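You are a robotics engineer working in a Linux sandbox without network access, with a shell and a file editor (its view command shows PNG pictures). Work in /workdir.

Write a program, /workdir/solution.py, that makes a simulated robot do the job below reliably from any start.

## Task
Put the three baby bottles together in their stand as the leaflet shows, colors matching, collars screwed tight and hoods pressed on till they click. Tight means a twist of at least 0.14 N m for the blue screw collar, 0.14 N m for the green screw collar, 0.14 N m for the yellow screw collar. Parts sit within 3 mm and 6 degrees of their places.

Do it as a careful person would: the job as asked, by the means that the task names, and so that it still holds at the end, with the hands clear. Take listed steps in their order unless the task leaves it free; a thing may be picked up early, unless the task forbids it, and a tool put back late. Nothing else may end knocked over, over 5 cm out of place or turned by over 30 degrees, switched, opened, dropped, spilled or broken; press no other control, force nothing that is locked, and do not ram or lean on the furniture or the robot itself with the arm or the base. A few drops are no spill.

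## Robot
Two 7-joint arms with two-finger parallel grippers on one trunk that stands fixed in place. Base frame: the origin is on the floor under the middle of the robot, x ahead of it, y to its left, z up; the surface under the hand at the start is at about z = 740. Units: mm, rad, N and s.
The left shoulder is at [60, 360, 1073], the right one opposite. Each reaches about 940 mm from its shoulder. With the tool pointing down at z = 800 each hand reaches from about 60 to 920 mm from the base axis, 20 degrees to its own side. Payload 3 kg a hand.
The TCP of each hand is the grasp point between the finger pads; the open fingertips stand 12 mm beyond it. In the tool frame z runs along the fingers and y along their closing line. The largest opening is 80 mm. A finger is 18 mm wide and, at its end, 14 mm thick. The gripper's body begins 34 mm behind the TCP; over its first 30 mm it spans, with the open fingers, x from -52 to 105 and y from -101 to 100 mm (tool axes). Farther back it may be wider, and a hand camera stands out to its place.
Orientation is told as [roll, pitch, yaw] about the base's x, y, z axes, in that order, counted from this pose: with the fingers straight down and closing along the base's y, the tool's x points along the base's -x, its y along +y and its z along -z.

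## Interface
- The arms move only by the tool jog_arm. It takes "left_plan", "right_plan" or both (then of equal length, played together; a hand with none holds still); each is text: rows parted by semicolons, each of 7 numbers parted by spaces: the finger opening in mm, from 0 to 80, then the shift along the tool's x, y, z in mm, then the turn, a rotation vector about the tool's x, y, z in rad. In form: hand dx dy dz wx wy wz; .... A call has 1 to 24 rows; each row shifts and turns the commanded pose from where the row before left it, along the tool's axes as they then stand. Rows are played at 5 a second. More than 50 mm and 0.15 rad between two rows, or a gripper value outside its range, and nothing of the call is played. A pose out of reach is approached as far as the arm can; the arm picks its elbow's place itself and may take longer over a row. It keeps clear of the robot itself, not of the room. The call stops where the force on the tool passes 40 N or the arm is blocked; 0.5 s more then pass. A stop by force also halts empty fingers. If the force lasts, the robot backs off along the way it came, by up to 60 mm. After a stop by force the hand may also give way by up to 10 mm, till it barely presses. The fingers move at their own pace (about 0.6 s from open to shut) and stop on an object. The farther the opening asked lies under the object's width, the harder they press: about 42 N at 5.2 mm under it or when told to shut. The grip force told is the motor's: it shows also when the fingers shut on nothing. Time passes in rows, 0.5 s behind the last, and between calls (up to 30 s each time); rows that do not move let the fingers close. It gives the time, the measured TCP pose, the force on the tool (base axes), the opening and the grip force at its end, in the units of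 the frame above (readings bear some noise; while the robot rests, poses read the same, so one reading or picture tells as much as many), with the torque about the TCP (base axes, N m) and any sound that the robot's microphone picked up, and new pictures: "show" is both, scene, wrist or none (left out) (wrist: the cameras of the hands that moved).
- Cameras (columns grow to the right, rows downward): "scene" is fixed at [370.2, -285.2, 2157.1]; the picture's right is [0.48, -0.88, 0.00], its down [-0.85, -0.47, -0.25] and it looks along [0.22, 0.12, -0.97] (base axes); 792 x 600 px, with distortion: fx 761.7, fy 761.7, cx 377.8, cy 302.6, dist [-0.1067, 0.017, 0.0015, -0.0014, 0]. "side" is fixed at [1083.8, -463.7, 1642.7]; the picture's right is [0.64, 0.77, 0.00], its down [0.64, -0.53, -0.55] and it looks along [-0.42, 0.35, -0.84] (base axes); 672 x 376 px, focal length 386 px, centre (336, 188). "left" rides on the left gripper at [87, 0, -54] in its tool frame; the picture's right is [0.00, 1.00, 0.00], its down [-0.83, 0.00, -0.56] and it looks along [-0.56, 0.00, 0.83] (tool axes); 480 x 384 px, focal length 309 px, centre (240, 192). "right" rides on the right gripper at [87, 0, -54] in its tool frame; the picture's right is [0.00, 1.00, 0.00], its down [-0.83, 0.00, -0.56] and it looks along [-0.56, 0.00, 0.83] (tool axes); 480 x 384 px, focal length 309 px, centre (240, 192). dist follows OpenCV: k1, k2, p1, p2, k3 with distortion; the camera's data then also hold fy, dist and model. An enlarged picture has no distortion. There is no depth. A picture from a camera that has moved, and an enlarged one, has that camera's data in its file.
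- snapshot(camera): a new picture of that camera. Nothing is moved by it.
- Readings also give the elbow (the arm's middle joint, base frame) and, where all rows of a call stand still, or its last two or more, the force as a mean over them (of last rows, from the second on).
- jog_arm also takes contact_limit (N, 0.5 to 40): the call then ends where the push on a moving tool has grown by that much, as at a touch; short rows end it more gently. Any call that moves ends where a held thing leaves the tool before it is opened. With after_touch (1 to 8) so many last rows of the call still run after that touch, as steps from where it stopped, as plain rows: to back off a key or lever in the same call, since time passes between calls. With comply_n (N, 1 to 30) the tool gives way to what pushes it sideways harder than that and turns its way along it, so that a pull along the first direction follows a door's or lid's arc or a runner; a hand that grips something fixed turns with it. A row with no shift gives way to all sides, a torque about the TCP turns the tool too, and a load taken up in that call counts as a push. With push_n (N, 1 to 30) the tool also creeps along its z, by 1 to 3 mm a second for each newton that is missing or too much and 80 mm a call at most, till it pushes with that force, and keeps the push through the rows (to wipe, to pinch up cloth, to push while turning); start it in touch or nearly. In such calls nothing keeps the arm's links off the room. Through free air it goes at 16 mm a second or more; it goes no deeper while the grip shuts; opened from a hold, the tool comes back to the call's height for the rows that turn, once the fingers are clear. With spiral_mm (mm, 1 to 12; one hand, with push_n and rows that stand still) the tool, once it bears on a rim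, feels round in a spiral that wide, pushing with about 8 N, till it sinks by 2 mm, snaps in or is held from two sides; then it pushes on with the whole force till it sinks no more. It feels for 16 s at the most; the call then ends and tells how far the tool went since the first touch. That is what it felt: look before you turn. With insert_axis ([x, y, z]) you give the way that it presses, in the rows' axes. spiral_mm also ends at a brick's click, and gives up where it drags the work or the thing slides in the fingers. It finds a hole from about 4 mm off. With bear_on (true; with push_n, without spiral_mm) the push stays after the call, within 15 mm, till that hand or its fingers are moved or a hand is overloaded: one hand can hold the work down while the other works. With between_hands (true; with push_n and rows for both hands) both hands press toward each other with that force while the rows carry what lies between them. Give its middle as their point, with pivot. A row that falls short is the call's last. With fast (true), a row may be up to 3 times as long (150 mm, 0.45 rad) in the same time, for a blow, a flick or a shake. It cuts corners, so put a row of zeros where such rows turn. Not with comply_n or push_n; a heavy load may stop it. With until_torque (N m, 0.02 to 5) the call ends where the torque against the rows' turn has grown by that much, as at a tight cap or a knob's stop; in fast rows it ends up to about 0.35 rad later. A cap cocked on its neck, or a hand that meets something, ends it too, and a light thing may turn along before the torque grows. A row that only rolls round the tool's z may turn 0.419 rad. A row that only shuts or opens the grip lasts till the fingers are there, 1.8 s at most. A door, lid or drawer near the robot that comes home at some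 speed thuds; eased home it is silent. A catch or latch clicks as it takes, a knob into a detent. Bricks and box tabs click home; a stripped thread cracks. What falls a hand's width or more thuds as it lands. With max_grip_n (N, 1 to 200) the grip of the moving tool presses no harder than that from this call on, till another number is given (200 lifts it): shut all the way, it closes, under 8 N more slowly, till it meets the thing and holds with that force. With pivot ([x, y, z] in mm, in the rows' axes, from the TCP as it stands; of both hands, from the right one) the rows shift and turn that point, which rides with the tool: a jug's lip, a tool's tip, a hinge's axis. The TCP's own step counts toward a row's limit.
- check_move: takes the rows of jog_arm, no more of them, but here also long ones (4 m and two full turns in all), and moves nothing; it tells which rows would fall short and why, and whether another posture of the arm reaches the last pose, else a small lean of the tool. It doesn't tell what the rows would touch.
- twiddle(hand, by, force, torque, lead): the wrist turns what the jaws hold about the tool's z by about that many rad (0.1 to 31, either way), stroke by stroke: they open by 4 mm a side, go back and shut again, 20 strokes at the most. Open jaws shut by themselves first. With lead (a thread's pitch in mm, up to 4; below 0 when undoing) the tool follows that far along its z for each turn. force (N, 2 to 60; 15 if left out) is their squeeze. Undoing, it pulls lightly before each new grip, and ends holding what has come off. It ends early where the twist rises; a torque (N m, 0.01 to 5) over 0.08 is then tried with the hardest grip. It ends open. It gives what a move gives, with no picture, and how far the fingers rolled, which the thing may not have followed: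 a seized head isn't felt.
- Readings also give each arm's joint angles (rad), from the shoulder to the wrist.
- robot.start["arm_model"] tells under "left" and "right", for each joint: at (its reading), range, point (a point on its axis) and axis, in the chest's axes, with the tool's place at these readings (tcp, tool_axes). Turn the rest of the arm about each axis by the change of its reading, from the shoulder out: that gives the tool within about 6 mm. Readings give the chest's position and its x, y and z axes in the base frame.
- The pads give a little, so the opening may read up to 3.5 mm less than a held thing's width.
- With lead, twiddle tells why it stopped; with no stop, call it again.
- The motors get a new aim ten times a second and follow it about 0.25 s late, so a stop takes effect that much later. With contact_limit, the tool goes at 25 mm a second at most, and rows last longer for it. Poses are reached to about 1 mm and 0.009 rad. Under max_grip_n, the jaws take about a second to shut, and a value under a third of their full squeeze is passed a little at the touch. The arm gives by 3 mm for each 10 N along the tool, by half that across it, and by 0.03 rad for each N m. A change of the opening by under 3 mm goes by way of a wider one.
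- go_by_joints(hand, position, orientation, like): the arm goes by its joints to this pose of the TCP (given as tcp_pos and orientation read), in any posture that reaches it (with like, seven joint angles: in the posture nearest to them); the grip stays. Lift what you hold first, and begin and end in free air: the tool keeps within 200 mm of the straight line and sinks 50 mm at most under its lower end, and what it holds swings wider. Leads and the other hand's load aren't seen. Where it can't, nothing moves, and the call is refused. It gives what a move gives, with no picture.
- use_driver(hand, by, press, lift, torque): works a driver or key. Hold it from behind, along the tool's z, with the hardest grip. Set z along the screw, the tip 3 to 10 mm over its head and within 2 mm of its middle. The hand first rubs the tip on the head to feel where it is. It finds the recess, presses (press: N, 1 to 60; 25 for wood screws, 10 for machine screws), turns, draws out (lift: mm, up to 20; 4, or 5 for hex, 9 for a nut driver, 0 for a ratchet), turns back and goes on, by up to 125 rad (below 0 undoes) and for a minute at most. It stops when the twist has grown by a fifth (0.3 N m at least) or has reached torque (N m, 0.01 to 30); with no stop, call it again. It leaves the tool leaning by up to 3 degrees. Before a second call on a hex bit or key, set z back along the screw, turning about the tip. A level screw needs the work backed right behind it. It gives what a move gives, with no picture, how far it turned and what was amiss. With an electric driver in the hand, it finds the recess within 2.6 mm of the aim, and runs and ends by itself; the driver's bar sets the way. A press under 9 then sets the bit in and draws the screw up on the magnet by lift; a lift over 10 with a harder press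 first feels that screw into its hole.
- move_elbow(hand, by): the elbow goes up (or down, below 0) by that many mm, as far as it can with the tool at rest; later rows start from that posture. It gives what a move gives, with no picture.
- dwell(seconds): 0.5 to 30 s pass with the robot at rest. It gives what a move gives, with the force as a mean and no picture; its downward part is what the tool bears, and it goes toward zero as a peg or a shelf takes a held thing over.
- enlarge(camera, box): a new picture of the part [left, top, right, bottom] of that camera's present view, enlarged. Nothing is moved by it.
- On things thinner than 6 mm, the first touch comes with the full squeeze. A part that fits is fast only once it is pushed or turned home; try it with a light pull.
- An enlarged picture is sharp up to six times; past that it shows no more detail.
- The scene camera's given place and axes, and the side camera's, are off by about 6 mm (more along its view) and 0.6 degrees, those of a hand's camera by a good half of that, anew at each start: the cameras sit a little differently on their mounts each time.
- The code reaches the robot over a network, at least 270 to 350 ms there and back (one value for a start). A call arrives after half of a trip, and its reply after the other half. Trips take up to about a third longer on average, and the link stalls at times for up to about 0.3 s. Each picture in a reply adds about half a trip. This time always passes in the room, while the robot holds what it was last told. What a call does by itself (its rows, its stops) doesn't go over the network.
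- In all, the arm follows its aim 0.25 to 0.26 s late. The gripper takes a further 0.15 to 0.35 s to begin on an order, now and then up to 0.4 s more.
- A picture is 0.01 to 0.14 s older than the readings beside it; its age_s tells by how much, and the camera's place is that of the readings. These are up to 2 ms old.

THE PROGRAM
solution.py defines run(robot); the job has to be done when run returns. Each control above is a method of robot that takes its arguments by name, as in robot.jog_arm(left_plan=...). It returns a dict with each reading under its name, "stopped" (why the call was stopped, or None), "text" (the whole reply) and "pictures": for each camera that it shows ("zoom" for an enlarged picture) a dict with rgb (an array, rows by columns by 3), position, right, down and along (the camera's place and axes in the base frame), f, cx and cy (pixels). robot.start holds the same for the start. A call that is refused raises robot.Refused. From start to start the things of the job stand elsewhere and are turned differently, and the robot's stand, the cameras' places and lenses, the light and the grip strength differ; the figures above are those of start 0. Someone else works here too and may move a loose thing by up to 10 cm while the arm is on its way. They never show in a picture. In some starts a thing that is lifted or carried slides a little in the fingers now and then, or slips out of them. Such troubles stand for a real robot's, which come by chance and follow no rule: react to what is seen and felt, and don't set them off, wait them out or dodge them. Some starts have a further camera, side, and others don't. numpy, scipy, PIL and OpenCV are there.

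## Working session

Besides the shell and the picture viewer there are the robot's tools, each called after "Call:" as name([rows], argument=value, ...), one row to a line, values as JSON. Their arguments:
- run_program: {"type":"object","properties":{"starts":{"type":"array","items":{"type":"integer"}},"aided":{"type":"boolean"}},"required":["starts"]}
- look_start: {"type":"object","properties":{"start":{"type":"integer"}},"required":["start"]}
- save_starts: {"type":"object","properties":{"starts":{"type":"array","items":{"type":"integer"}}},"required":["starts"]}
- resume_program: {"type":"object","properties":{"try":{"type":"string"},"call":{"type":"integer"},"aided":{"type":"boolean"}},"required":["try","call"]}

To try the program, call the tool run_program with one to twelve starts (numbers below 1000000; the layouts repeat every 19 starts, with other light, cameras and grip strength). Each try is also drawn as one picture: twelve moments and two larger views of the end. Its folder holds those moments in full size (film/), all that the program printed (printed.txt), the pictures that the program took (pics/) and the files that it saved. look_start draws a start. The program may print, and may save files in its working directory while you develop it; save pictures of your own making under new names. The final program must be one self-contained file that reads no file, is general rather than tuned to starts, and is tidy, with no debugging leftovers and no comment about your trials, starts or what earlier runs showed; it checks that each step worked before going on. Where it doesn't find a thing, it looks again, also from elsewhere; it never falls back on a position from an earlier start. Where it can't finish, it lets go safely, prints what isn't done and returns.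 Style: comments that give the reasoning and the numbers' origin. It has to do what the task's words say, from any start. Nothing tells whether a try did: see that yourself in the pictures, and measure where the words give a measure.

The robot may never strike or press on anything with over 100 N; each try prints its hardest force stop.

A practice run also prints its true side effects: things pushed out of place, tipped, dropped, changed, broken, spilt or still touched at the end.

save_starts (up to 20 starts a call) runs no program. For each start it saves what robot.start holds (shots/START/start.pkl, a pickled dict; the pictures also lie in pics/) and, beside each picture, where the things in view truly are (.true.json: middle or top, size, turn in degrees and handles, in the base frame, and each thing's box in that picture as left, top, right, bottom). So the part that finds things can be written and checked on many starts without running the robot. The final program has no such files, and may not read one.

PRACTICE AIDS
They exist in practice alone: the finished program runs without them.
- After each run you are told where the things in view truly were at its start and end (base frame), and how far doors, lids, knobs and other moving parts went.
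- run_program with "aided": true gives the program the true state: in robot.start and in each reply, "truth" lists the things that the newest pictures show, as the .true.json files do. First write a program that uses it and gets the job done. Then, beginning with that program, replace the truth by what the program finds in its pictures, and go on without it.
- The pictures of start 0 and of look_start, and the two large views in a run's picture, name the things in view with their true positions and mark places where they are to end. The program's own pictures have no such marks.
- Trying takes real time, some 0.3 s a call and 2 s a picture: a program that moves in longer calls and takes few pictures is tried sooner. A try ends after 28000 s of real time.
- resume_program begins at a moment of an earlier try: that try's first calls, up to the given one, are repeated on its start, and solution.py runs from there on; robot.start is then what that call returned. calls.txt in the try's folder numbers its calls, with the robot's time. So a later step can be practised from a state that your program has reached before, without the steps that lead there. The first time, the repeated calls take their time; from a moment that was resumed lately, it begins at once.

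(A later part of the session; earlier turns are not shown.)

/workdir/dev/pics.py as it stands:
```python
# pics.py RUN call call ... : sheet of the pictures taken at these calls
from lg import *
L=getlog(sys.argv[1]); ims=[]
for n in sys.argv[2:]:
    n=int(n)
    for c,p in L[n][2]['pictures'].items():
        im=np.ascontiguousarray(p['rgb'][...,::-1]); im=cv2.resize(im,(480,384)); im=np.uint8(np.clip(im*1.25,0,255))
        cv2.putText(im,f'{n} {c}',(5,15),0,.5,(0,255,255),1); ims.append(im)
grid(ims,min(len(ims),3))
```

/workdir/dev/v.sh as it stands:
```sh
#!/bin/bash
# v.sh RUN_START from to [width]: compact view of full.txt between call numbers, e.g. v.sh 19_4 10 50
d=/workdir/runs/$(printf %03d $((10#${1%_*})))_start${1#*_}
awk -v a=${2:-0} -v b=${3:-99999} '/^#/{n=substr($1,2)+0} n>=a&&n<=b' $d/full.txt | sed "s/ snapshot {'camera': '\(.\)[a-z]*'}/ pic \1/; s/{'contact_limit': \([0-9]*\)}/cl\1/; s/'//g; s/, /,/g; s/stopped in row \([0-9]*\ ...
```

Call:
run_program(starts=[98,99,100,102,103,104,105,106], aided=true)

```text
start 98: the program ran to its end; ended at 1160 s after 544 calls; force stops 0; side effects: none; picture: runs/025_start98/film.png
truly, at the start (base frame, mm): baby bottle stand middle [707.0, -40.0, 754.0], turned -103.0 degrees; blue baby bottle middle [603.0, 140.0, 794.0], turned -56.0 degrees; bottle nipple middle [606.0, 322.0, 761.0], turned 21.0 degrees; green baby bottle middle [859.0, -379.0, 794.0], turned 58.0 degrees; bottle nipple middle [558.0, -255.0, 761.0], turned 164.0 degrees; yellow baby bottle middle [767.0, -239.0, 794.0], turned 143.0 degrees; bottle nipple middle [571.0, 32.0, 761.0], turned -174.0 degrees; blue screw collar middle [611.0, -490.0, 748.0], turned -70.0 degrees; blue bottle hood middle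 [718.0, 136.0, 762.0], turned 144.0 degrees; green screw collar middle [857.0, 211.0, 748.0], turned -177.0 degrees; green bottle hood middle [631.0, -349.0, 762.0], turned -10.0 degrees; yellow screw collar middle [587.0, -117.0, 748.0], turned -138.0 degrees; yellow bottle hood middle [745.0, 259.0, 762.0], turned -76.0 degrees; leaflet middle [938.0, -76.0, 873.0], turned -85.0 degrees
truly, at the end (base frame, mm): baby bottle stand middle [710.0, -40.0, 754.0], turned -103.0 degrees; blue baby bottle middle [727.0, 34.0, 800.0], turned -63.0 degrees; bottle nipple middle [728.0, 34.0, 869.0], turned -4.0 degrees; green baby bottle middle [710.0, -39.0, 800.0], turned 34.0 degrees; bottle nipple middle [693.0, -114.0, 869.0], turned 134.0 degrees; yellow baby bottle middle [693.0, -114.0, 800.0], turned 163.0 degrees; bottle nipple middle [711.0, -40.0, 869.0], turned 168.0 degrees; blue screw collar middle [727.0, 34.0, 852.0], turned -29.0 degrees; blue bottle hood middle [727.0, 34.0, 877.0], turned 144.0 degrees; green screw collar middle [710.0, -39.0, 852.0], turned -176.0 degrees; green bottle hood middle [710.0, -39.0, 877.0], turned 15.0 degrees; yellow screw collar middle [693.0, -114.0, 852.0], turned -133.0 degrees; yellow bottle hood middle [693.0, -114.0, 877.0], turned -99.0 degrees
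#69 EVENT [843, -364, 809, 0] -> green bottle [752, -154, 794] t0
#69 While trying to put the green bottle in its ring: the green bottle slipped in the right hand.
#159 EVENT [558, -255, 761, 0] -> nipple [613, -222, 761] t0
#160 While trying to put the nipple on the yellow bottle: the nipple was not where it had been.
#544 All three bottles are put together.
#544 cpu 48 wall 1901

start 99: the program ran to its end; ended at 1079 s after 514 calls; force stops 0; side effects: none; picture: runs/025_start99/film.png
truly, at the start (base frame, mm): baby bottle stand middle [747.0, -113.0, 754.0], turned -102.0 degrees; blue baby bottle middle [581.0, -158.0, 794.0], turned 122.0 degrees; bottle nipple middle [820.0, 51.0, 761.0], turned -91.0 degrees; green baby bottle middle [561.0, -338.0, 794.0], turned 91.0 degrees; bottle nipple middle [608.0, -406.0, 761.0], turned -88.0 degrees; yellow baby bottle middle [767.0, -561.0, 794.0], turned -106.0 degrees; bottle nipple middle [768.0, -331.0, 761.0], turned 116.0 degrees; blue screw collar middle [741.0, -398.0, 748.0], turned 86.0 degrees; blue bottle hood middle [577.0, 253.0, 762.0], turned 101.0 degrees; green screw collar middle [696.0, 175.0, 748.0], turned -161.0 degrees; green bottle hood middle [637.0, -554.0, 762.0], turned -147.0 degrees; yellow screw collar middle [582.0, -248.0, 748.0], turned 47.0 degrees; yellow bottle hood middle [684.0, 62.0, 762.0], turned 147.0 degrees
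truly, at the end (base frame, mm): baby bottle stand middle [750.0, -113.0, 754.0], turned -102.0 degrees; blue baby bottle middle [767.0, -38.0, 800.0], turned 128.0 degrees; green baby bottle middle [751.0, -113.0, 800.0], turned 120.0 degrees; bottle nipple middle [767.0, -38.0, 869.0], turned -57.0 degrees; yellow baby bottle middle [734.0, -187.0, 800.0], turned -63.0 degrees; bottle nipple middle [751.0, -114.0, 869.0], turned 122.0 degrees; blue screw collar middle [767.0, -38.0, 852.0], turned 119.0 degrees; blue bottle hood middle [767.0, -38.0, 877.0], turned 75.0 degrees; green bottle hood middle [751.0, -113.0, 877.0], turned -100.0 degrees; yellow screw collar middle [734.0, -187.0, 852.0], turned 58.0 degrees; yellow bottle hood middle [734.0, -187.0, 877.0], turned 179.0 degrees
#514 All three bottles are put together.
#514 cpu 38 wall 1804

start 100: the program ran to its end; ended at 1226 s after 585 calls; force stops 0; side effects: none; picture: runs/025_start100/film.png
truly, at the start (base frame, mm): baby bottle stand middle [815.0, -128.0, 754.0], turned 95.0 degrees; blue baby bottle middle [689.0, 171.0, 794.0], turned 19.0 degrees; bottle nipple middle [685.0, 242.0, 761.0], turned 58.0 degrees; green baby bottle middle [704.0, -55.0, 794.0], turned -110.0 degrees; bottle nipple middle [587.0, 23.0, 761.0], turned -38.0 degrees; yellow baby bottle middle [699.0, -382.0, 794.0], turned -122.0 degrees; bottle nipple middle [599.0, 224.0, 761.0], turned -148.0 degrees; blue screw collar middle [630.0, -275.0, 748.0], turned 148.0 degrees; blue bottle hood middle [730.0, 77.0, 762.0], turned -174.0 degrees; green screw collar middle [812.0, 172.0, 748.0], turned 90.0 degrees; green bottle hood middle [709.0, -494.0, 762.0], turned 99.0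 degrees; yellow screw collar middle [644.0, -148.0, 748.0], turned -106.0 degrees; yellow bottle hood middle [701.0, 392.0, 762.0], turned 81.0 degrees
truly, at the end (base frame, mm): baby bottle stand middle [805.0, -133.0, 754.0], turned 101.0 degrees; blue baby bottle middle [820.0, -207.0, 800.0], turned -21.0 degrees; green baby bottle middle [806.0, -133.0, 800.0], turned -78.0 degrees; bottle nipple middle [820.0, -208.0, 869.0], turned -72.0 degrees; yellow baby bottle middle [791.0, -58.0, 800.0], turned -67.0 degrees; bottle nipple middle [806.0, -133.0, 869.0], turned 172.0 degrees; blue screw collar middle [820.0, -207.0, 852.0], turned 90.0 degrees; blue bottle hood middle [820.0, -207.0, 877.0], turned -128.0 degrees; green screw collar middle [806.0, -133.0, 852.0], turned 120.0 degrees; green bottle hood middle [806.0, -133.0, 877.0], turned 168.0 degrees; yellow screw collar middle [791.0, -58.0, 852.0], turned -76.0 degrees; yellow bottle hood middle [791.0, -58.0, 877.0], turned -24.0 degrees
#499 EVENT [709, -494, 777, 0] -> green hood [756, -318, 762] t0
#499 While trying to put the hood on the green bottle: the green hood slipped in the right hand.
#585 All three bottles are put together.
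#585 cpu 53 wall 1974

start 102: the program ran to its end; ended at 1031 s after 512 calls; force stops 0; side effects: none; picture: runs/025_start102/film.png
truly, at the start (base frame, mm): baby bottle stand middle [726.0, -170.0, 754.0], turned -94.0 degrees; blue baby bottle middle [893.0, 163.0, 794.0], turned -121.0 degrees; bottle nipple middle [831.0, -179.0, 761.0], turned -107.0 degrees; green baby bottle middle [643.0, -420.0, 794.0], turned 10.0 degrees; bottle nipple middle [843.0, -291.0, 761.0], turned 90.0 degrees; yellow baby bottle middle [732.0, -346.0, 794.0], turned 153.0 degrees; bottle nipple middle [650.0, 39.0, 761.0], turned -36.0 degrees; blue screw collar middle [686.0, -524.0, 748.0], turned -166.0 degrees; blue bottle hood middle [696.0, 120.0, 762.0], turned -22.0 degrees; green screw collar middle [760.0, 20.0, 748.0], turned -6.0 degrees; green bottle hood middle [797.0, -496.0, 762.0], turned 88.0 degrees; yellow screw collar middle [827.0, -379.0, 748.0], turned -88.0 degrees; yellow bottle hood middle [711.0, 256.0, 762.0], turned 91.0 degrees
truly, at the end (base frame, mm): baby bottle stand middle [730.0, -168.0, 754.0], turned -94.0 degrees; blue baby bottle middle [735.0, -93.0, 800.0], turned -157.0 degrees; bottle nipple middle [726.0, -244.0, 869.0], turned 89.0 degrees; green baby bottle middle [731.0, -169.0, 800.0], turned 53.0 degrees; bottle nipple middle [731.0, -168.0, 869.0], turned 86.0 degrees; yellow baby bottle middle [725.0, -245.0, 800.0], turned -168.0 degrees; blue screw collar middle [735.0, -93.0, 852.0], turned -126.0 degrees; blue bottle hood middle [735.0, -93.0, 877.0], turned -30.0 degrees; green screw collar middle [731.0, -169.0, 852.0], turned -26.0 degrees; green bottle hood middle [731.0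, -169.0, 877.0], turned 132.0 degrees; yellow screw collar middle [725.0, -245.0, 852.0], turned -72.0 degrees; yellow bottle hood middle [725.0, -245.0, 877.0], turned 77.0 degrees
#512 All three bottles are put together.
#512 cpu 42 wall 1726

start 103: the program ran to its end; ended at 1281 s after 623 calls; force stops 0; side effects: none; picture: runs/025_start103/film.png
truly, at the start (base frame, mm): baby bottle stand middle [825.0, -143.0, 754.0], turned -98.0 degrees; blue baby bottle middle [770.0, 256.0, 794.0], turned -126.0 degrees; bottle nipple middle [776.0, 349.0, 761.0], turned 122.0 degrees; green baby bottle middle [716.0, -263.0, 794.0], turned -176.0 degrees; bottle nipple middle [719.0, -151.0, 761.0], turned 134.0 degrees; yellow baby bottle middle [735.0, 49.0, 794.0], turned 171.0 degrees; bottle nipple middle [619.0, 75.0, 761.0], turned -115.0 degrees; blue screw collar middle [694.0, -44.0, 748.0], turned 72.0 degrees; blue bottle hood middle [902.0, 350.0, 762.0], turned 92.0 degrees; green screw collar middle [856.0, 118.0, 748.0], turned -94.0 degrees; green bottle hood middle [751.0, -379.0, 762.0], turned -170.0 degrees; yellow screw collar middle [695.0, 136.0, 748.0], turned 12.0 degrees; yellow bottle hood middle [674.0, 282.0, 762.0], turned 107.0 degrees
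truly, at the end (base frame, mm): baby bottle stand middle [792.0, -155.0, 754.0], turned -92.0 degrees; blue baby bottle middle [794.0, -79.0, 800.0], turned -158.0 degrees; green baby bottle middle [792.0, -155.0, 800.0], turned -139.0 degrees; bottle nipple middle [793.0, -155.0, 869.0], turned 153.0 degrees; yellow baby bottle middle [790.0, -231.0, 800.0], turned -166.0 degrees; bottle nipple middle [794.0, -80.0, 869.0], turned -141.0 degrees; blue screw collar middle [794.0, -79.0, 852.0], turned 92.0 degrees; blue bottle hood middle [794.0, -79.0, 877.0], turned 64.0 degrees; green screw collar middle [792.0, -155.0, 852.0], turned -89.0 degrees; green bottle hood middle [792.0, -155.0, 877.0], turned -127.0 degrees; yellow screw collar middle [790.0, -231.0, 852.0], turned 10.0 degrees; yellow bottle hood middle [790.0, -231.0, 877.0], turned 90.0 degrees
#623 All three bottles are put together.
#623 cpu 55 wall 2066

start 104: the program ran to its end; ended at 1237 s after 572 calls; force stops 0; side effects: none; picture: runs/025_start104/film.png
truly, at the start (base frame, mm): baby bottle stand middle [800.0, 120.0, 754.0], turned -86.0 degrees; blue baby bottle middle [708.0, 451.0, 794.0], turned -116.0 degrees; bottle nipple middle [592.0, 76.0, 761.0], turned -132.0 degrees; green baby bottle middle [642.0, -258.0, 794.0], turned -114.0 degrees; bottle nipple middle [684.0, -382.0, 761.0], turned -93.0 degrees; yellow baby bottle middle [754.0, -59.0, 794.0], turned 111.0 degrees; bottle nipple middle [713.0, -137.0, 761.0], turned 30.0 degrees; blue screw collar middle [896.0, -260.0, 748.0], turned -110.0 degrees; blue bottle hood middle [612.0, 342.0, 762.0], turned -152.0 degrees; green screw collar middle [693.0, 49.0, 748.0], turned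 68.0 degrees; green bottle hood middle [618.0, -406.0, 762.0], turned -71.0 degrees; yellow screw collar middle [545.0, -248.0, 748.0], turned -102.0 degrees; yellow bottle hood middle [644.0, -53.0, 762.0], turned -146.0 degrees
truly, at the end (base frame, mm): baby bottle stand middle [752.0, 206.0, 754.0], turned -88.0 degrees; blue baby bottle middle [749.0, 282.0, 800.0], turned -137.0 degrees; green baby bottle middle [752.0, 206.0, 800.0], turned -129.0 degrees; bottle nipple middle [756.0, 130.0, 869.0], turned -53.0 degrees; yellow baby bottle middle [756.0, 130.0, 800.0], turned 83.0 degrees; bottle nipple middle [753.0, 206.0, 869.0], turned 67.0 degrees; blue screw collar middle [749.0, 282.0, 852.0], turned -59.0 degrees; blue bottle hood middle [749.0, 282.0, 877.0], turned 178.0 degrees; green screw collar middle [752.0, 206.0, 852.0], turned -6.0 degrees; green bottle hood middle [752.0, 206.0, 877.0], turned -40.0 degrees; yellow screw collar middle [756.0, 130.0, 852.0], turned -103.0 degrees; yellow bottle hood middle [756.0, 130.0, 877.0], turned -145.0 degrees
#27 EVENT [800, 120, 754, 0] -> bottle stand [751, 205, 754] t0 y-87
#32 While trying to draw the stand within reach: the stand was not where it had been.
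#572 All three bottles are put together.
#572 cpu 49 wall 2018

start 105: the program ran to its end; ended at 1816 s after 769 calls; force stops 0; side effects: none; picture: runs/025_start105/film.png
truly, at the start (base frame, mm): baby bottle stand middle [755.0, 138.0, 754.0], turned -93.0 degrees; blue baby bottle middle [793.0, 330.0, 794.0], turned -136.0 degrees; bottle nipple middle [623.0, -37.0, 761.0], turned -3.0 degrees; green baby bottle middle [602.0, -356.0, 794.0], turned -121.0 degrees; bottle nipple middle [679.0, -46.0, 761.0], turned 18.0 degrees; yellow baby bottle middle [682.0, -138.0, 794.0], turned 15.0 degrees; bottle nipple middle [553.0, 12.0, 761.0], turned 14.0 degrees; blue screw collar middle [789.0, -43.0, 748.0], turned 71.0 degrees; blue bottle hood middle [611.0, 153.0, 762.0], turned 11.0 degrees; green screw collar middle [645.0, 303.0, 748.0], turned -123.0 degrees; green bottle hood middle [695.0, -284.0, 762.0], turned 60.0 degrees; yellow screw collar middle [775.0, -133.0, 748.0], turned 73.0 degrees; yellow bottle hood middle [718.0, 420.0, 762.0], turned -22.0 degrees
truly, at the end (base frame, mm): baby bottle stand middle [755.0, 138.0, 754.0], turned -93.0 degrees; blue baby bottle middle [734.0, 335.0, 794.0], turned -139.0 degrees; bottle nipple middle [751.0, 61.0, 869.0], turned -37.0 degrees; green baby bottle middle [755.0, 139.0, 800.0], turned -127.0 degrees; bottle nipple middle [679.0, -46.0, 761.0], turned 18.0 degrees; yellow baby bottle middle [751.0, 62.0, 800.0], turned -3.0 degrees; bottle nipple middle [754.0, 140.0, 869.0], turned 34.0 degrees; blue screw collar middle [789.0, -43.0, 748.0], turned 71.0 degrees; blue bottle hood middle [611.0, 153.0, 762.0], turned 11.0 degrees; green screw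 collar middle [618.0, 80.0, 748.0], turned -160.0 degrees; green bottle hood middle [695.0, -284.0, 762.0], turned 60.0 degrees; yellow screw collar middle [775.0, -133.0, 748.0], turned 73.0 degrees; yellow bottle hood middle [718.0, 420.0, 762.0], turned -22.0 degrees
tle: the nipple wasn't seen to sit in its place.
#465 While trying to check the green bottle: the nipple wasn't seen to sit in its place.
#483 While trying to put the nipple on the yellow bottle: the nipple came to rest 11 mm over its place.
#505 EVENT [640, 12, 761, 0] -> nipple [567, 74, 761] t0
#514 While trying to put the nipple on the yellow bottle: the nipple was not where it had been.
#533 While trying to put the nipple on the yellow bottle: the nipple came to rest 13 mm over its place.
#563 While trying to put the nipple on the yellow bottle: the yellow bottle isn't seen in its ring.
#615 While trying to check the yellow bottle: the nipple wasn't seen to sit in its place.
#632 While trying to check the yellow bottle: the nipple wasn't seen to sit in its place.
#648 While trying to check the yellow bottle: the nipple wasn't seen to sit in its place.
#665 While trying to check the yellow bottle: the nipple wasn't seen to sit in its place.
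#681 While trying to check the yellow bottle: the nipple wasn't seen to sit in its place.
#698 While trying to check the yellow bottle: the nipple wasn't seen to sit in its place.
#714 While trying to check the yellow bottle: the nipple wasn't seen to sit in its place.
#730 While trying to check the yellow bottle: the nipple wasn't seen to sit in its place.
#745 While trying to put the collar on the green bottle: the green collar came to rest 11 mm over its place.
#749 While trying to put down the green collar: the place for the green collar isn't free.
#751 While trying to put down the green collar: there is no place for the green collar.
#753 While trying to put down the green collar: there is no place for the green collar.
#755 While trying to put down the green collar: there is no place for the green collar.
#757 While trying to put down the green collar: there is no place for the green collar.
#759 While trying to put down the green collar: there is no place for the green collar.
#761 While trying to put down the green collar: there is no place for the green collar.
#763 While trying to put down the green collar: there is no place for the green collar.
#769 Not done: check the green bottle; check the yellow bottle; put the blue bottle in its ring; put the collar on the yellow bottle; put the nipple on the blue bottle; put the collar on the blue bottle; put the hood on the blue bottle; put the collar on the green bottle; put the hood on the green bottle; put the hood on the yellow bottle.
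#769 cpu 333 wall 3042

start 106: the program ran to its end; ended at 1058 s after 505 calls; force stops 0; side effects: none; picture: runs/025_start106/film.png
truly, at the start (base frame, mm): baby bottle stand middle [737.0, -14.0, 754.0], turned -90.0 degrees; blue baby bottle middle [619.0, 261.0, 794.0], turned -3.0 degrees; bottle nipple middle [864.0, -12.0, 761.0], turned 174.0 degrees; green baby bottle middle [792.0, -246.0, 794.0], turned 120.0 degrees; bottle nipple middle [730.0, -494.0, 761.0], turned -95.0 degrees; yellow baby bottle middle [712.0, -237.0, 794.0], turned -163.0 degrees; bottle nipple middle [611.0, -78.0, 761.0], turned 74.0 degrees; blue screw collar middle [706.0, -426.0, 748.0], turned 15.0 degrees; blue bottle hood middle [819.0, 152.0, 762.0], turned -100.0 degrees; green screw collar middle [849.0, -93.0, 748.0], turned -156.0 degrees; green bottle hood middle [718.0, -586.0, 762.0], turned 149.0 degrees; yellow screw collar middle [618.0, -239.0, 748.0], turned -105.0 degrees; yellow bottle hood middle [634.0, 138.0, 762.0], turned -5.0 degrees
truly, at the end (base frame, mm): baby bottle stand middle [734.0, -79.0, 754.0], turned -92.0 degrees; blue baby bottle middle [736.0, -3.0, 800.0], turned -22.0 degrees; bottle nipple middle [735.0, -79.0, 869.0], turned 175.0 degrees; green baby bottle middle [734.0, -80.0, 800.0], turned 164.0 degrees; bottle nipple middle [732.0, -155.0, 869.0], turned -34.0 degrees; yellow baby bottle middle [731.0, -156.0, 800.0], turned -131.0 degrees; bottle nipple middle [736.0, -3.0, 869.0], turned 70.0 degrees; blue screw collar middle [736.0, -3.0, 852.0], turned 59.0 degrees; blue bottle hood middle [736.0, -3.0, 877.0], turned -118.0 degrees; green screw collar middle [734.0, -80.0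, 852.0], turned 110.0 degrees; green bottle hood middle [734.0, -80.0, 877.0], turned -152.0 degrees; yellow screw collar middle [731.0, -156.0, 852.0], turned -83.0 degrees; yellow bottle hood middle [731.0, -156.0, 877.0], turned -3.0 degrees
#57 EVENT [737, -14, 754, 0] -> bottle stand [734, -81, 754] t0 y-90
#505 All three bottles are put together.
#505 cpu 75 wall 1766
```

```bash
cd /workdir; grep -v "^ *\(stand\|inspect\|grip\|held\|short\)" runs/025_start105/full.txt | grep -v "^#\|^   T:\|^$" | head -90 | cut -c1-200
```

```text
      CHORE find the stand and the parts
      survey 4 [] Leaflet(middle=array([888.1695488 ,  83.54663622, 740.        ]), facing=np.float64(0.23561944901923448))
      CHORE calibrate the right camera
      camera [3.697, 1.924, -2.571, 0.003, -0.002, -0.002]
      CHORE calibrate the left camera
      camera [-0.087, -0.539, 1.01, -0.001, -0.0, -0.001]
      CHORE put the blue bottle in its ring
While trying to put the blue bottle in its ring: the stand is nowhere to be seen.
      
      CHORE put down the blue bottle
      put 3.2 0.0
      CHORE put the blue bottle in its ring
While trying to put the blue bottle in its ring: the stand is nowhere to be seen.
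      
      CHORE put down the blue bottle
      put 3.2 0.0
      CHORE put the blue bottle in its ring
While trying to put the blue bottle in its ring: the stand is nowhere to be seen.
      
      CHORE put down the blue bottle
      put 5.8 0.01
      locate blue bottle [732. 334. 760.] [736.  335.3 797.4] [0.02 0.01 1.  ] 0.9
      CHORE put the blue bottle in its ring
While trying to put the blue bottle in its ring: the stand is nowhere to be seen.
      
      CHORE put down the blue bottle
      put 3.6 0.0
      CHORE put the blue bottle in its ring
While trying to put the blue bottle in its ring: the stand is nowhere to be seen.
      
      CHORE put down the blue bottle
      put 5.0 0.0
      locate blue bottle [731. 335. 760.] [734.7 336.3 797.2] [0.02 0.01 1.  ] 0.85
      CHORE put the blue bottle in its ring
While trying to put the blue bottle in its ring: the stand is nowhere to be seen.
      
      CHORE put down the blue bottle
      put 3.6 0.01
      CHORE put the blue bottle in its ring
While trying to put the blue bottle in its ring: the stand is nowhere to be seen.
      
      CHORE put down the blue bottle
      put 3.8 0.01
      CHORE put the blue bottle in its ring
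While trying to put the blue bottle in its ring: the stand is nowhere to be seen.
      
      CHORE put down the blue bottle
      put 7.3 0.01
      locate blue bottle [731. 333. 760.] [734.9 334.9 797.9] [0.04 0.   1.  ] 0.86
      CHORE put the green bottle in its ring
While trying to put the green bottle in its ring: the green bottle was not where it had been.
      
      CHORE put the green bottle in its ring
      put 0.2 0.0
EVENT [752, 134, 850, 0] -> green bottle [755, 138, 800] t0
While trying to put the green bottle in its ring: the green bottle slipped in the left hand.
      
      CHORE check the green bottle
      CHORE put the yellow bottle in its ring
      CHORE check the yellow bottle
      CHORE put the nipple on the green bottle
      spiral 6.5 [-0.1   0.11  5.92]
      CHORE check the green bottle
      misplaced [ 0.2 -1.8  3.7] [ 0.01 -0.    1.  ] 0.64
While trying to check the green bottle: the nipple wasn't seen to sit in its place.
      
      CHORE check the green bottle
      misplaced [ 0.3 -1.3  3.9] [ 0.01 -0.    1.  ] 0.65
While trying to check the green bottle: the nipple wasn't seen to sit in its place.
      
      CHORE check the green bottle
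      misplaced [ 0.4 -0.6  3.8] [ 0.01 -0.    1.  ] 0.64
While trying to check the green bottle: the nipple wasn't seen to sit in its place.
      
      CHORE check the green bottle
      misplaced [ 0.1 -0.7  3.7] [ 0.01 -0.    1.  ] 0.64
While trying to check the green bottle: the nipple wasn't seen to sit in its place.
      
      CHORE check the green bottle
      misplaced [ 0.4 -0.6  4. ] [ 0. -0.  1.] 0.64
While trying to check the green bottle: the nipple wasn't seen to sit in its place.
      
      CHORE check the green bottle
      misplaced [ 0.2 -0.8  3.7] [ 0.01 -0.    1.  ] 0.64
While trying to check the green bottle: the nipple wasn't seen to sit in its place.
      
      CHORE check the green bottle
      misplaced [ 0.1 -0.5  4. ] [ 0.01 -0.    1.  ] 0.66
While trying to check the green bottle: the nipple wasn't seen to sit in its place.
      
```

View /workdir/runs/025_start105/film.png

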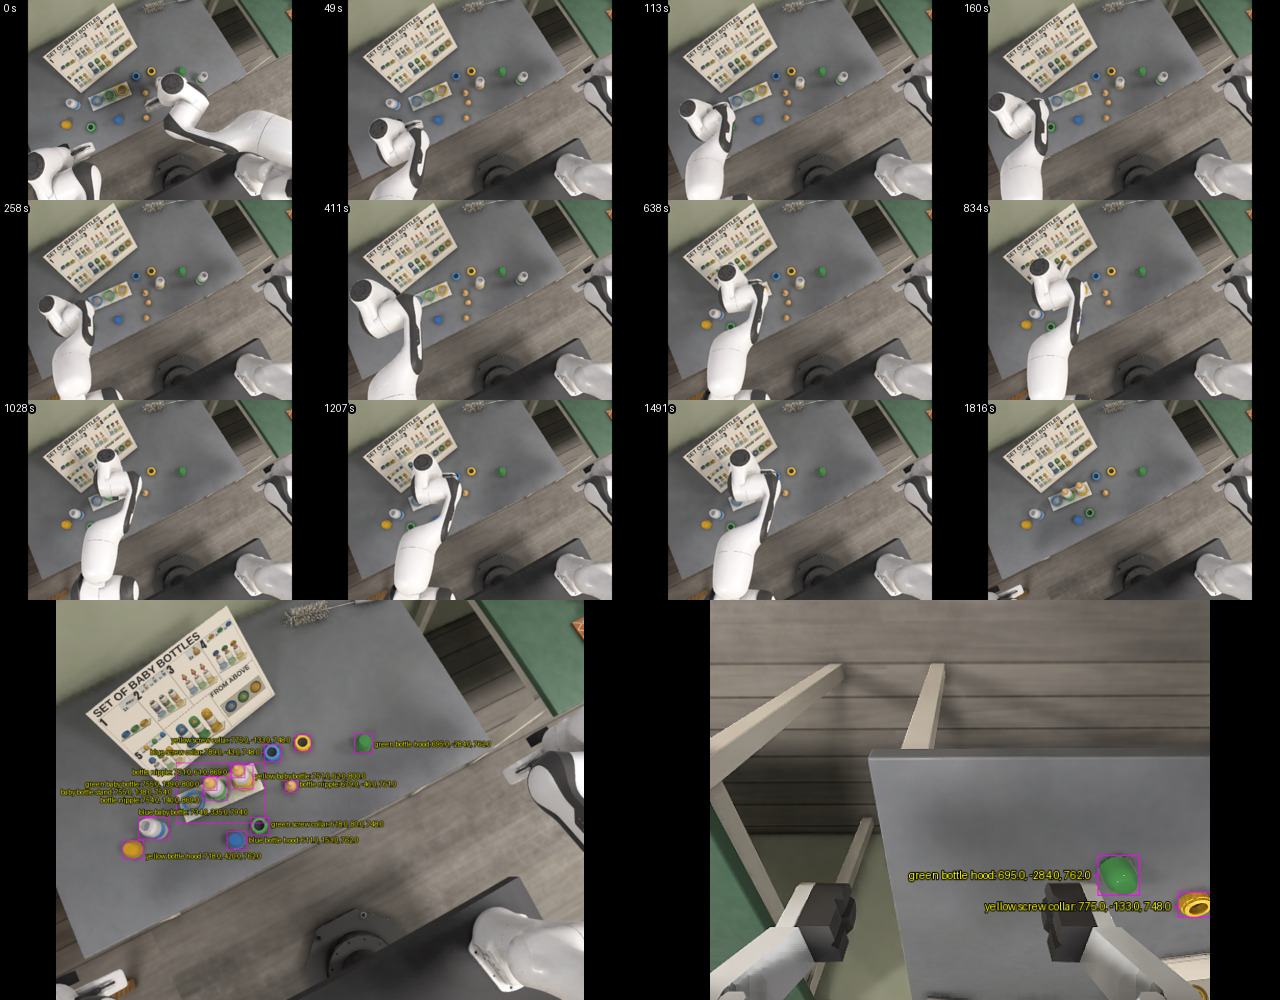

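```bash
cd /workdir; dev/v.sh 25_105 1 50 200; cd dev; python3 pics.py 25_105 $(grep -E "^#[0-9]+ snapshot .*(left|right)" ../runs/025_start105/full.txt | head -15 | sed 's/#\([0-9]*\).*/\1/')
```

```text
#1 move/park l n=9 p=[420.0,520.0,1029.6] o=[0.0,0.0,0.0] F=[-0.8,0.5,-0.5] Tz=0.01 w=80.2
#2 move/park r n=14 p=[421.9,-520.9,1029.9] o=[0.0,0.0,0.0] F=[0.3,-0.8,0.8] Tz=0.0 w=80.1
#3 pic s
#4 pic s
#5 move/go l n=6 p=[540.7,421.7,1029.4] o=[0.0,0.0,0.0] F=[0.0,0.3,-0.5] Tz=-0.04 w=80.2
#6 pic l
#7 move/go l n=9 p=[538.6,127.5,1030.4] o=[0.0,0.0,0.0] F=[-0.6,0.3,-0.4] Tz=0.01 w=80.2
#8 pic l
#9 move/park l n=11 p=[421.1,518.8,1029.4] o=[0.0,0.0,0.0] F=[0.5,0.6,0.1] Tz=0.0 w=80.2
#10 move/go r n=6 p=[538.6,-420.5,1030.1] o=[0.0,0.0,0.0] F=[-0.4,0.5,0.3] Tz=-0.04 w=80.1
#11 pic r
#12 move/go r n=9 p=[540.1,-127.9,1027.5] o=[0.0,0.0,0.0] F=[0.4,-0.5,0.3] Tz=0.02 w=80.1
#13 pic r
 survey 4 [] Leaflet(middle=array([888.1695488 , 83.54663622,740. ]),facing=np.float64(0.23561944901923448))
 CHORE calibrate the right camera
#14 move/go r n=12 p=[758.8,-110.2,892.0] o=[0.002,-0.003,-1.007] F=[-0.6,0.1,0.2] Tz=-0.01 w=80.1
#15 pic r
#16 move/go r n=12 p=[743.9,-153.8,890.7] o=[-0.003,0.0,0.293] F=[-0.2,0.0,0.1] Tz=0.01 w=80.1
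#17 pic r
#18 move/go r n=12 p=[779.9,-180.3,890.1] o=[0.002,0.004,1.592] F=[-0.7,0.0,-0.2] Tz=0.02 w=80.1
#19 pic r
 camera [3.697,1.924,-2.571,0.003,-0.002,-0.002]
 CHORE calibrate the left camera
#20 move/park r n=16 p=[419.8,-521.6,1029.1] o=[0.004,0.002,0.002] F=[-0.4,-0.5,0.0] Tz=0.04 w=80.1
#21 move/go l n=15 p=[638.8,334.6,889.3] o=[0.002,-0.004,-1.405] F=[-0.2,0.8,-0.3] Tz=0.0 w=80.2
#22 pic l
#23 move/go l n=12 p=[608.9,302.4,890.4] o=[-0.002,0.0,-0.105] F=[-0.8,0.5,0.1] Tz=0.0 w=80.2
#24 pic l
#25 move/go l n=12 p=[632.4,263.6,890.5] o=[0.0,0.001,1.197] F=[0.0,-0.4,-0.4] Tz=-0.02 w=80.2
#26 pic l
 camera [-0.087,-0.539,1.01,-0.001,-0.0,-0.001]
 CHORE put the blue bottle in its ring
#27 move/go l n=14 p=[803.9,333.6,895.1] o=[-0.001,-0.002,-0.072] F=[0.2,0.2,-0.5] Tz=-0.05 w=63.0
#28 pic l
#29 feel/approach l n=8 cl4 p=[792.7,330.2,845.2] o=[-0.001,-0.002,-0.072] F=[0.1,-0.8,0.6] Tz=-0.04 w=63.0
#30 feel/approach l n=9 cl4 p=[791.6,330.9,826.1] o=[-0.001,-0.002,-0.072] F=[0.0,0.4,0.3] Tz=0.0 w=63.0
#31 grip/close_on l n=1 {g: 25} p=[791.6,331.0,826.1] o=[-0.001,-0.002,-0.072] F=[-0.3,-0.1,-0.4] Tz=0.02 w=47.7
#32 pic l
 held [-4.3 0.6 86.1] [3.6 0.3 0. ] 0.38
#33 move/pick l n=3 p=[791.3,331.0,840.4] o=[-0.001,-0.002,-0.072] F=[-0.5,-0.3,-1.2] Tz=0.0 w=47.7 | blue bottle [793,331,808] t0
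#34 move/go l n=14 p=[761.2,212.1,884.5] o=[0.002,-0.002,-0.239] F=[1.2,-0.7,-0.4] Tz=0.0 w=47.7 | blue bottle [763,212,853] t0
#35 pic l
 stand {blue: np.float64(0.22),green: np.float64(0.49),yellow: np.float64(0.17)} [-6.9 0.2] 0.017
 stand {blue: np.float64(0.33),green: np.float64(0.47),yellow: np.float64(0.17)} [-6.7 0.5] 0.017
 stand {blue: np.float64(0.23),green: np.float64(0.51),yellow: np.float64(0.18)} [-6.9 0. ] 0.016
 stand {blue: np.float64(0.23),green: np.float64(0.51),yellow: np.float64(0.1)} [-7.5 -0.2] -0.725
 stand {blue: np.float64(0.64),green: np.float64(0.06),yellow: np.float64(0.0)} [ 7.8 -10.7] -0.627
 stand {blue: np.float64(0.23),green: np.float64(0.53),yellow: np.float64(0.09)} [-7.5 -0.2] -0.726
 stand {blue: np.float64(0.06),green: np.float64(0.41),yellow: np.float64(0.1)} [-5.9 -2.3] -0.76
 stand {blue: np.float64(0.26),green: np.float64(0.49),yellow: np.float64(0.17)} [-6.8 0.4] 0.018
 stand {blue: np.float64(0.22),green: np.float64(0.49),yellow: np.float64(0.16)} [-6.9 0.2] 0.017
 stand {blue: np.float64(0.66),green: np.float64(0.16),yellow: np.float64(0.09)} [-8.7 2.2] -0.011
 stand {blue: np.float64(0.22),green: np.float64(0.48),yellow: np.float64(0.18)} [-6.9 0.2] 0.017
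 stand {blue: np.float64(0.17),green: np.float64(0.55),yellow: np.float64(0.26)} [-7.2 -0.2] 0.034
 stand {blue: np.float64(0.1),green: np.float64(0.35),yellow: np.float64(0.32)} [-4.9 -2.3] 0.02
 stand {blue: np.float64(0.07),green: np.float64(0.04),yellow: np.float64(0.76)} [ 3.5 -4.3] -0.13
 stand {blue: np.float64(0.0),green: np.float64(0.01),yellow: np.float64(0.74)} [ 22.5 -10.7] -0.395
 stand {blue: np.float64(0.02),green: np.float64(0.51),yellow: np.float64(0.01)} [-7.4 -0.2] -0.38
 stand {blue: np.float64(0.0),green: np.float64(0.01),yellow: np.float64(0.76)} [ 24.6 -11.8] -0.426
 stand {blue: np.float64(0.08),green: np.float64(0.01),yellow: np.float64(0.05)} [21. -0.2] -0.192
 stand {blue: np.float64(0.6),green: np.float64(0.06),yellow: np.float64(0.01)} [ 43.5 -27.4] -0.111
 stand {blue: np.float64(0.09),green: np.float64(0.03),yellow: np.float64(0.08)} [11.8 4.9] -0.149
 stand {blue: np.float64(0.75),green: np.float64(0.0),yellow: np.float64(0.03)} [34.4 5.5] -0.32
 stand {blue: np.float64(0.08),green: np.float64(0.05),yellow: np.float64(0.05)} [4.5 8.4] -0.274
 stand {blue: np.float64(0.08),green: np.float64(0.02),yellow: np.float64(0.11)} [19.8 1.2] -0.268
 stand {blue: np.float64(0.22),green: np.float64(0.49),yellow: np.float64(0.17)} [-6.9 0.2] 0.017
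 stand {blue: np.float64(0.11),green: np.float64(0.36),yellow: np.float64(0.36)} [-7. -1.4] 0.009
 stand {blue: np.float64(0.06),green: np.float64(0.53),yellow: np.float64(0.08)} [-7.5 -0.4] 0.157
 stand {blue: np.float64(0.07),green: np.float64(0.35),yellow: np.float64(0.78)} [-5.9 -3.1] -0.003
#36 move/go l n=16 p=[634.7,177.0,1030.7] o=[0.0,0.002,-0.309] F=[-0.3,0.3,0.0] Tz=0.0 w=47.7 | blue bottle [636,177,999] t0
#37 pic l
 stand {blue: np.float64(0.75),green: np.float64(0.0),yellow: np.float64(0.2)} [-4. 2.4] 0.004
 stand {blue: np.float64(0.14),green: np.float64(0.0),yellow: np.float64(0.07)} [-86.5 -39. ] 0.922
 stand {blue: np.float64(0.03),green: np.float64(0.0),yellow: np.float64(0.58)} [-72.8 -36.6] 1.055
 stand {blue: np.float64(0.11),green: np.float64(0.0),yellow: np.float64(0.01)} [-89.7 -36.4] 1.003
 stand {blue: np.float64(0.03),green: np.float64(0.0),yellow: np.float64(0.8)} [-73.6 -37.5] 1.07
 stand {blue: np.float64(0.3),green: np.float64(0.0),yellow: np.float64(0.8)} [-4. -2.4] -0.007
 stand {blue: np.float64(0.12),green: np.float64(0.0),yellow: np.float64(0.06)} [ 26.1 -16.3] -0.272
 stand {blue: np.float64(0.44),green: np.float64(0.0),yellow: np.float64(0.0)} [-19.7 4.2] -0.215
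 stand {blue: np.float64(0.06),green: np.float64(0.0),yellow: np.float64(0.8)} [18.7 -7.7] -0.313
 stand {blue: np.float64(0.29),green: np.float64(0.0),yellow: np.float64(0.26)} [-3.2 -2.6] -0.003
 stand {blue: np.float64(0.14),green: np.float64(0.0),yellow: np.float64(0.02)} [ 35.3 -25.7] -0.089
 stand {blue: np.float64(0.17),green: np.float64(0.0),yellow: np.float64(0.0)} [ -27.4 -225.5] -0.622
 stand {blue: np.float64(0.23),green: np.float64(0.0),yellow: np.float64(0.05)} [ -21.5 -244. ] -0.661
 stand {blue: np.float64(0.17),green: np.float64(0.0),yellow: np.float64(0.0)} [ -31.8 -221.6] -0.699
 stand {blue: np.float64(0.23),green: np.float64(0.0),yellow: np.float64(0.0)} [ -23.3 -241.2] -0.705
 stand {blue: np.float64(0.17),green: np.float64(0.0),yellow: np.float64(0.0)} [ -22. -229.5] -0.534
 stand {blue: np.float64(0.26),green: np.float64(0.0),yellow: np.float64(0.0)} [ -10. -244.9] -0.537
#38 move/go l n=8 p=[643.6,74.5,1029.1] o=[0.0,0.002,0.492] F=[0.1,-0.8,0.3] Tz=-0.01 w=47.7 | blue bottle [645,75,997] t0
#39 pic l
 stand {blue: np.float64(0.22),green: np.float64(0.0),yellow: np.float64(0.77)} [-3.7 -0.7] 0.001
 stand {blue: np.float64(0.18),green: np.float64(0.0),yellow: np.float64(0.01)} [-91.6 -28.5] 0.92
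 stand {blue: np.float64(0.0),green: np.float64(0.0),yellow: np.float64(0.77)} [-67.6 -28.4] 0.951
 stand {blue: np.float64(0.21),green: np.float64(0.0),yellow: np.float64(0.81)} [-4.2 -0.7] 0.007
 stand {blue: np.float64(0.22),green: np.float64(0.0),yellow: np.float64(0.79)} [-3.8 -0.7] 0.002
 stand {blue: np.float64(0.05),green: np.float64(0.0),yellow: np.float64(0.03)} [-24.3 -15. ] -0.072
 stand {blue: np.float64(0.26),green: np.float64(0.0),yellow: np.float64(0.77)} [-3.7 -0.7] -0.001
 stand {blue: np.float64(0.03),green: np.float64(0.0),yellow: np.float64(0.06)} [ 1.4 -16.9] 0.275
 stand {blue: np.float64(0.1),green: np.float64(0.0),yellow: np.float64(0.08)} [22.9 -9.4] 0.358
 stand {blue: np.float64(0.48),green: np.float64(0.0),yellow: np.float64(0.06)} [110.5 -52.9] 1.285
 stand {blue: np.float64(0.3),green: np.float64(0.0),yellow: np.float64(0.11)} [136.2 -43.7] 1.37
#40 move/go l n=14 p=[701.8,253.6,1030.7] o=[0.0,0.002,-1.112] F=[-0.5,0.0,-0.6] Tz=-0.03 w=47.7 | blue bottle [703,252,999] t0
#41 pic l
 stand {blue: np.float64(0.8),green: np.float64(0.0),yellow: np.float64(0.0)} [-3.8 2.7] 0.03
 stand {blue: np.float64(0.1),green: np.float64(0.0),yellow: np.float64(0.0)} [201.4 72.5] 2.918
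 stand {blue: np.float64(0.11),green: np.float64(0.04),yellow: np.float64(0.0)} [224.8 55.5] 2.827
 stand {blue: np.float64(0.43),green: np.float64(0.0),yellow: np.float64(0.05)} [125.5 18.4] 1.936
 stand {blue: np.float64(0.38),green: np.float64(0.0),yellow: np.float64(0.09)} [133.7 1.9] 1.788
 stand {blue: np.float64(0.07),green: np.float64(0.01),yellow: np.float64(0.05)} [212.2 36.7] 2.462
 stand {blue: np.float64(0.03),green: np.float64(0.01),yellow: np.float64(0.1)} [252.1 28.2] 2.367
 stand {blue: np.float64(0.0),green: np.float64(0.0),yellow: np.float64(0.0)} [202.7 70.7] 1.706
 stand {blue: np.float64(0.0),green: np.float64(0.05),yellow: np.float64(0.07)} [231.3 59.5] 1.681
While trying to put the blue bottle in its ring: the stand is nowhere to be seen.

#42 dwell {seconds: 1}
#43 move/recover r n=2 p=[420.2,-521.3,1029.0] o=[0.002,0.002,0.002] F=[0.0,0.6,0.2] Tz=0.03 w=80.1
 CHORE put down the blue bottle
#44 move/go l n=16 p=[727.7,336.8,896.2] o=[-0.005,-0.003,-0.07] F=[0.3,0.9,0.1] Tz=0.02 w=47.7 | blue bottle [729,336,864] t0
#45 pic l
 grip [1.36,-0.06,-3.02,0.0,0.04] [0.77]
 grip [0.31] [0.41]
#46 move/lower l n=3 p=[729.0,336.9,895.8] o=[0.0,-0.033,-0.068] F=[-0.3,-0.5,-0.4] Tz=-0.03 w=47.7 | blue bottle [732,337,864] t2
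#47 feel/approach l n=8 cl4 p=[728.3,335.4,843.8] o=[-0.004,-0.042,-0.068] F=[-0.9,-0.5,0.2] Tz=0.02 w=47.7 | blue bottle [731,335,812] t2
#48 feel/approach l n=3 cl4 p=[728.9,336.2,836.9] o=[-0.004,-0.04,-0.068] F=[0.3,0.8,0.1] Tz=0.0 w=47.7 | blue bottle [731,336,805] t2
#49 feel/approach l n=6 cl4 p=[729.0,336.0,826.6] o=[-0.002,-0.04,-0.068] F=[0.2,0.0,1.2] Tz=0.02 w=47.7 | blue bottle [732,336,795] t2
#50 feel/lower l n=21 cl3 p=[729.4,335.8,826.3] o=[-0.002,-0.04,-0.068] F=[-0.6,0.5,0.1] Tz=-0.01 w=47.9 STOP r3 force
 put 3.2 0.0
```

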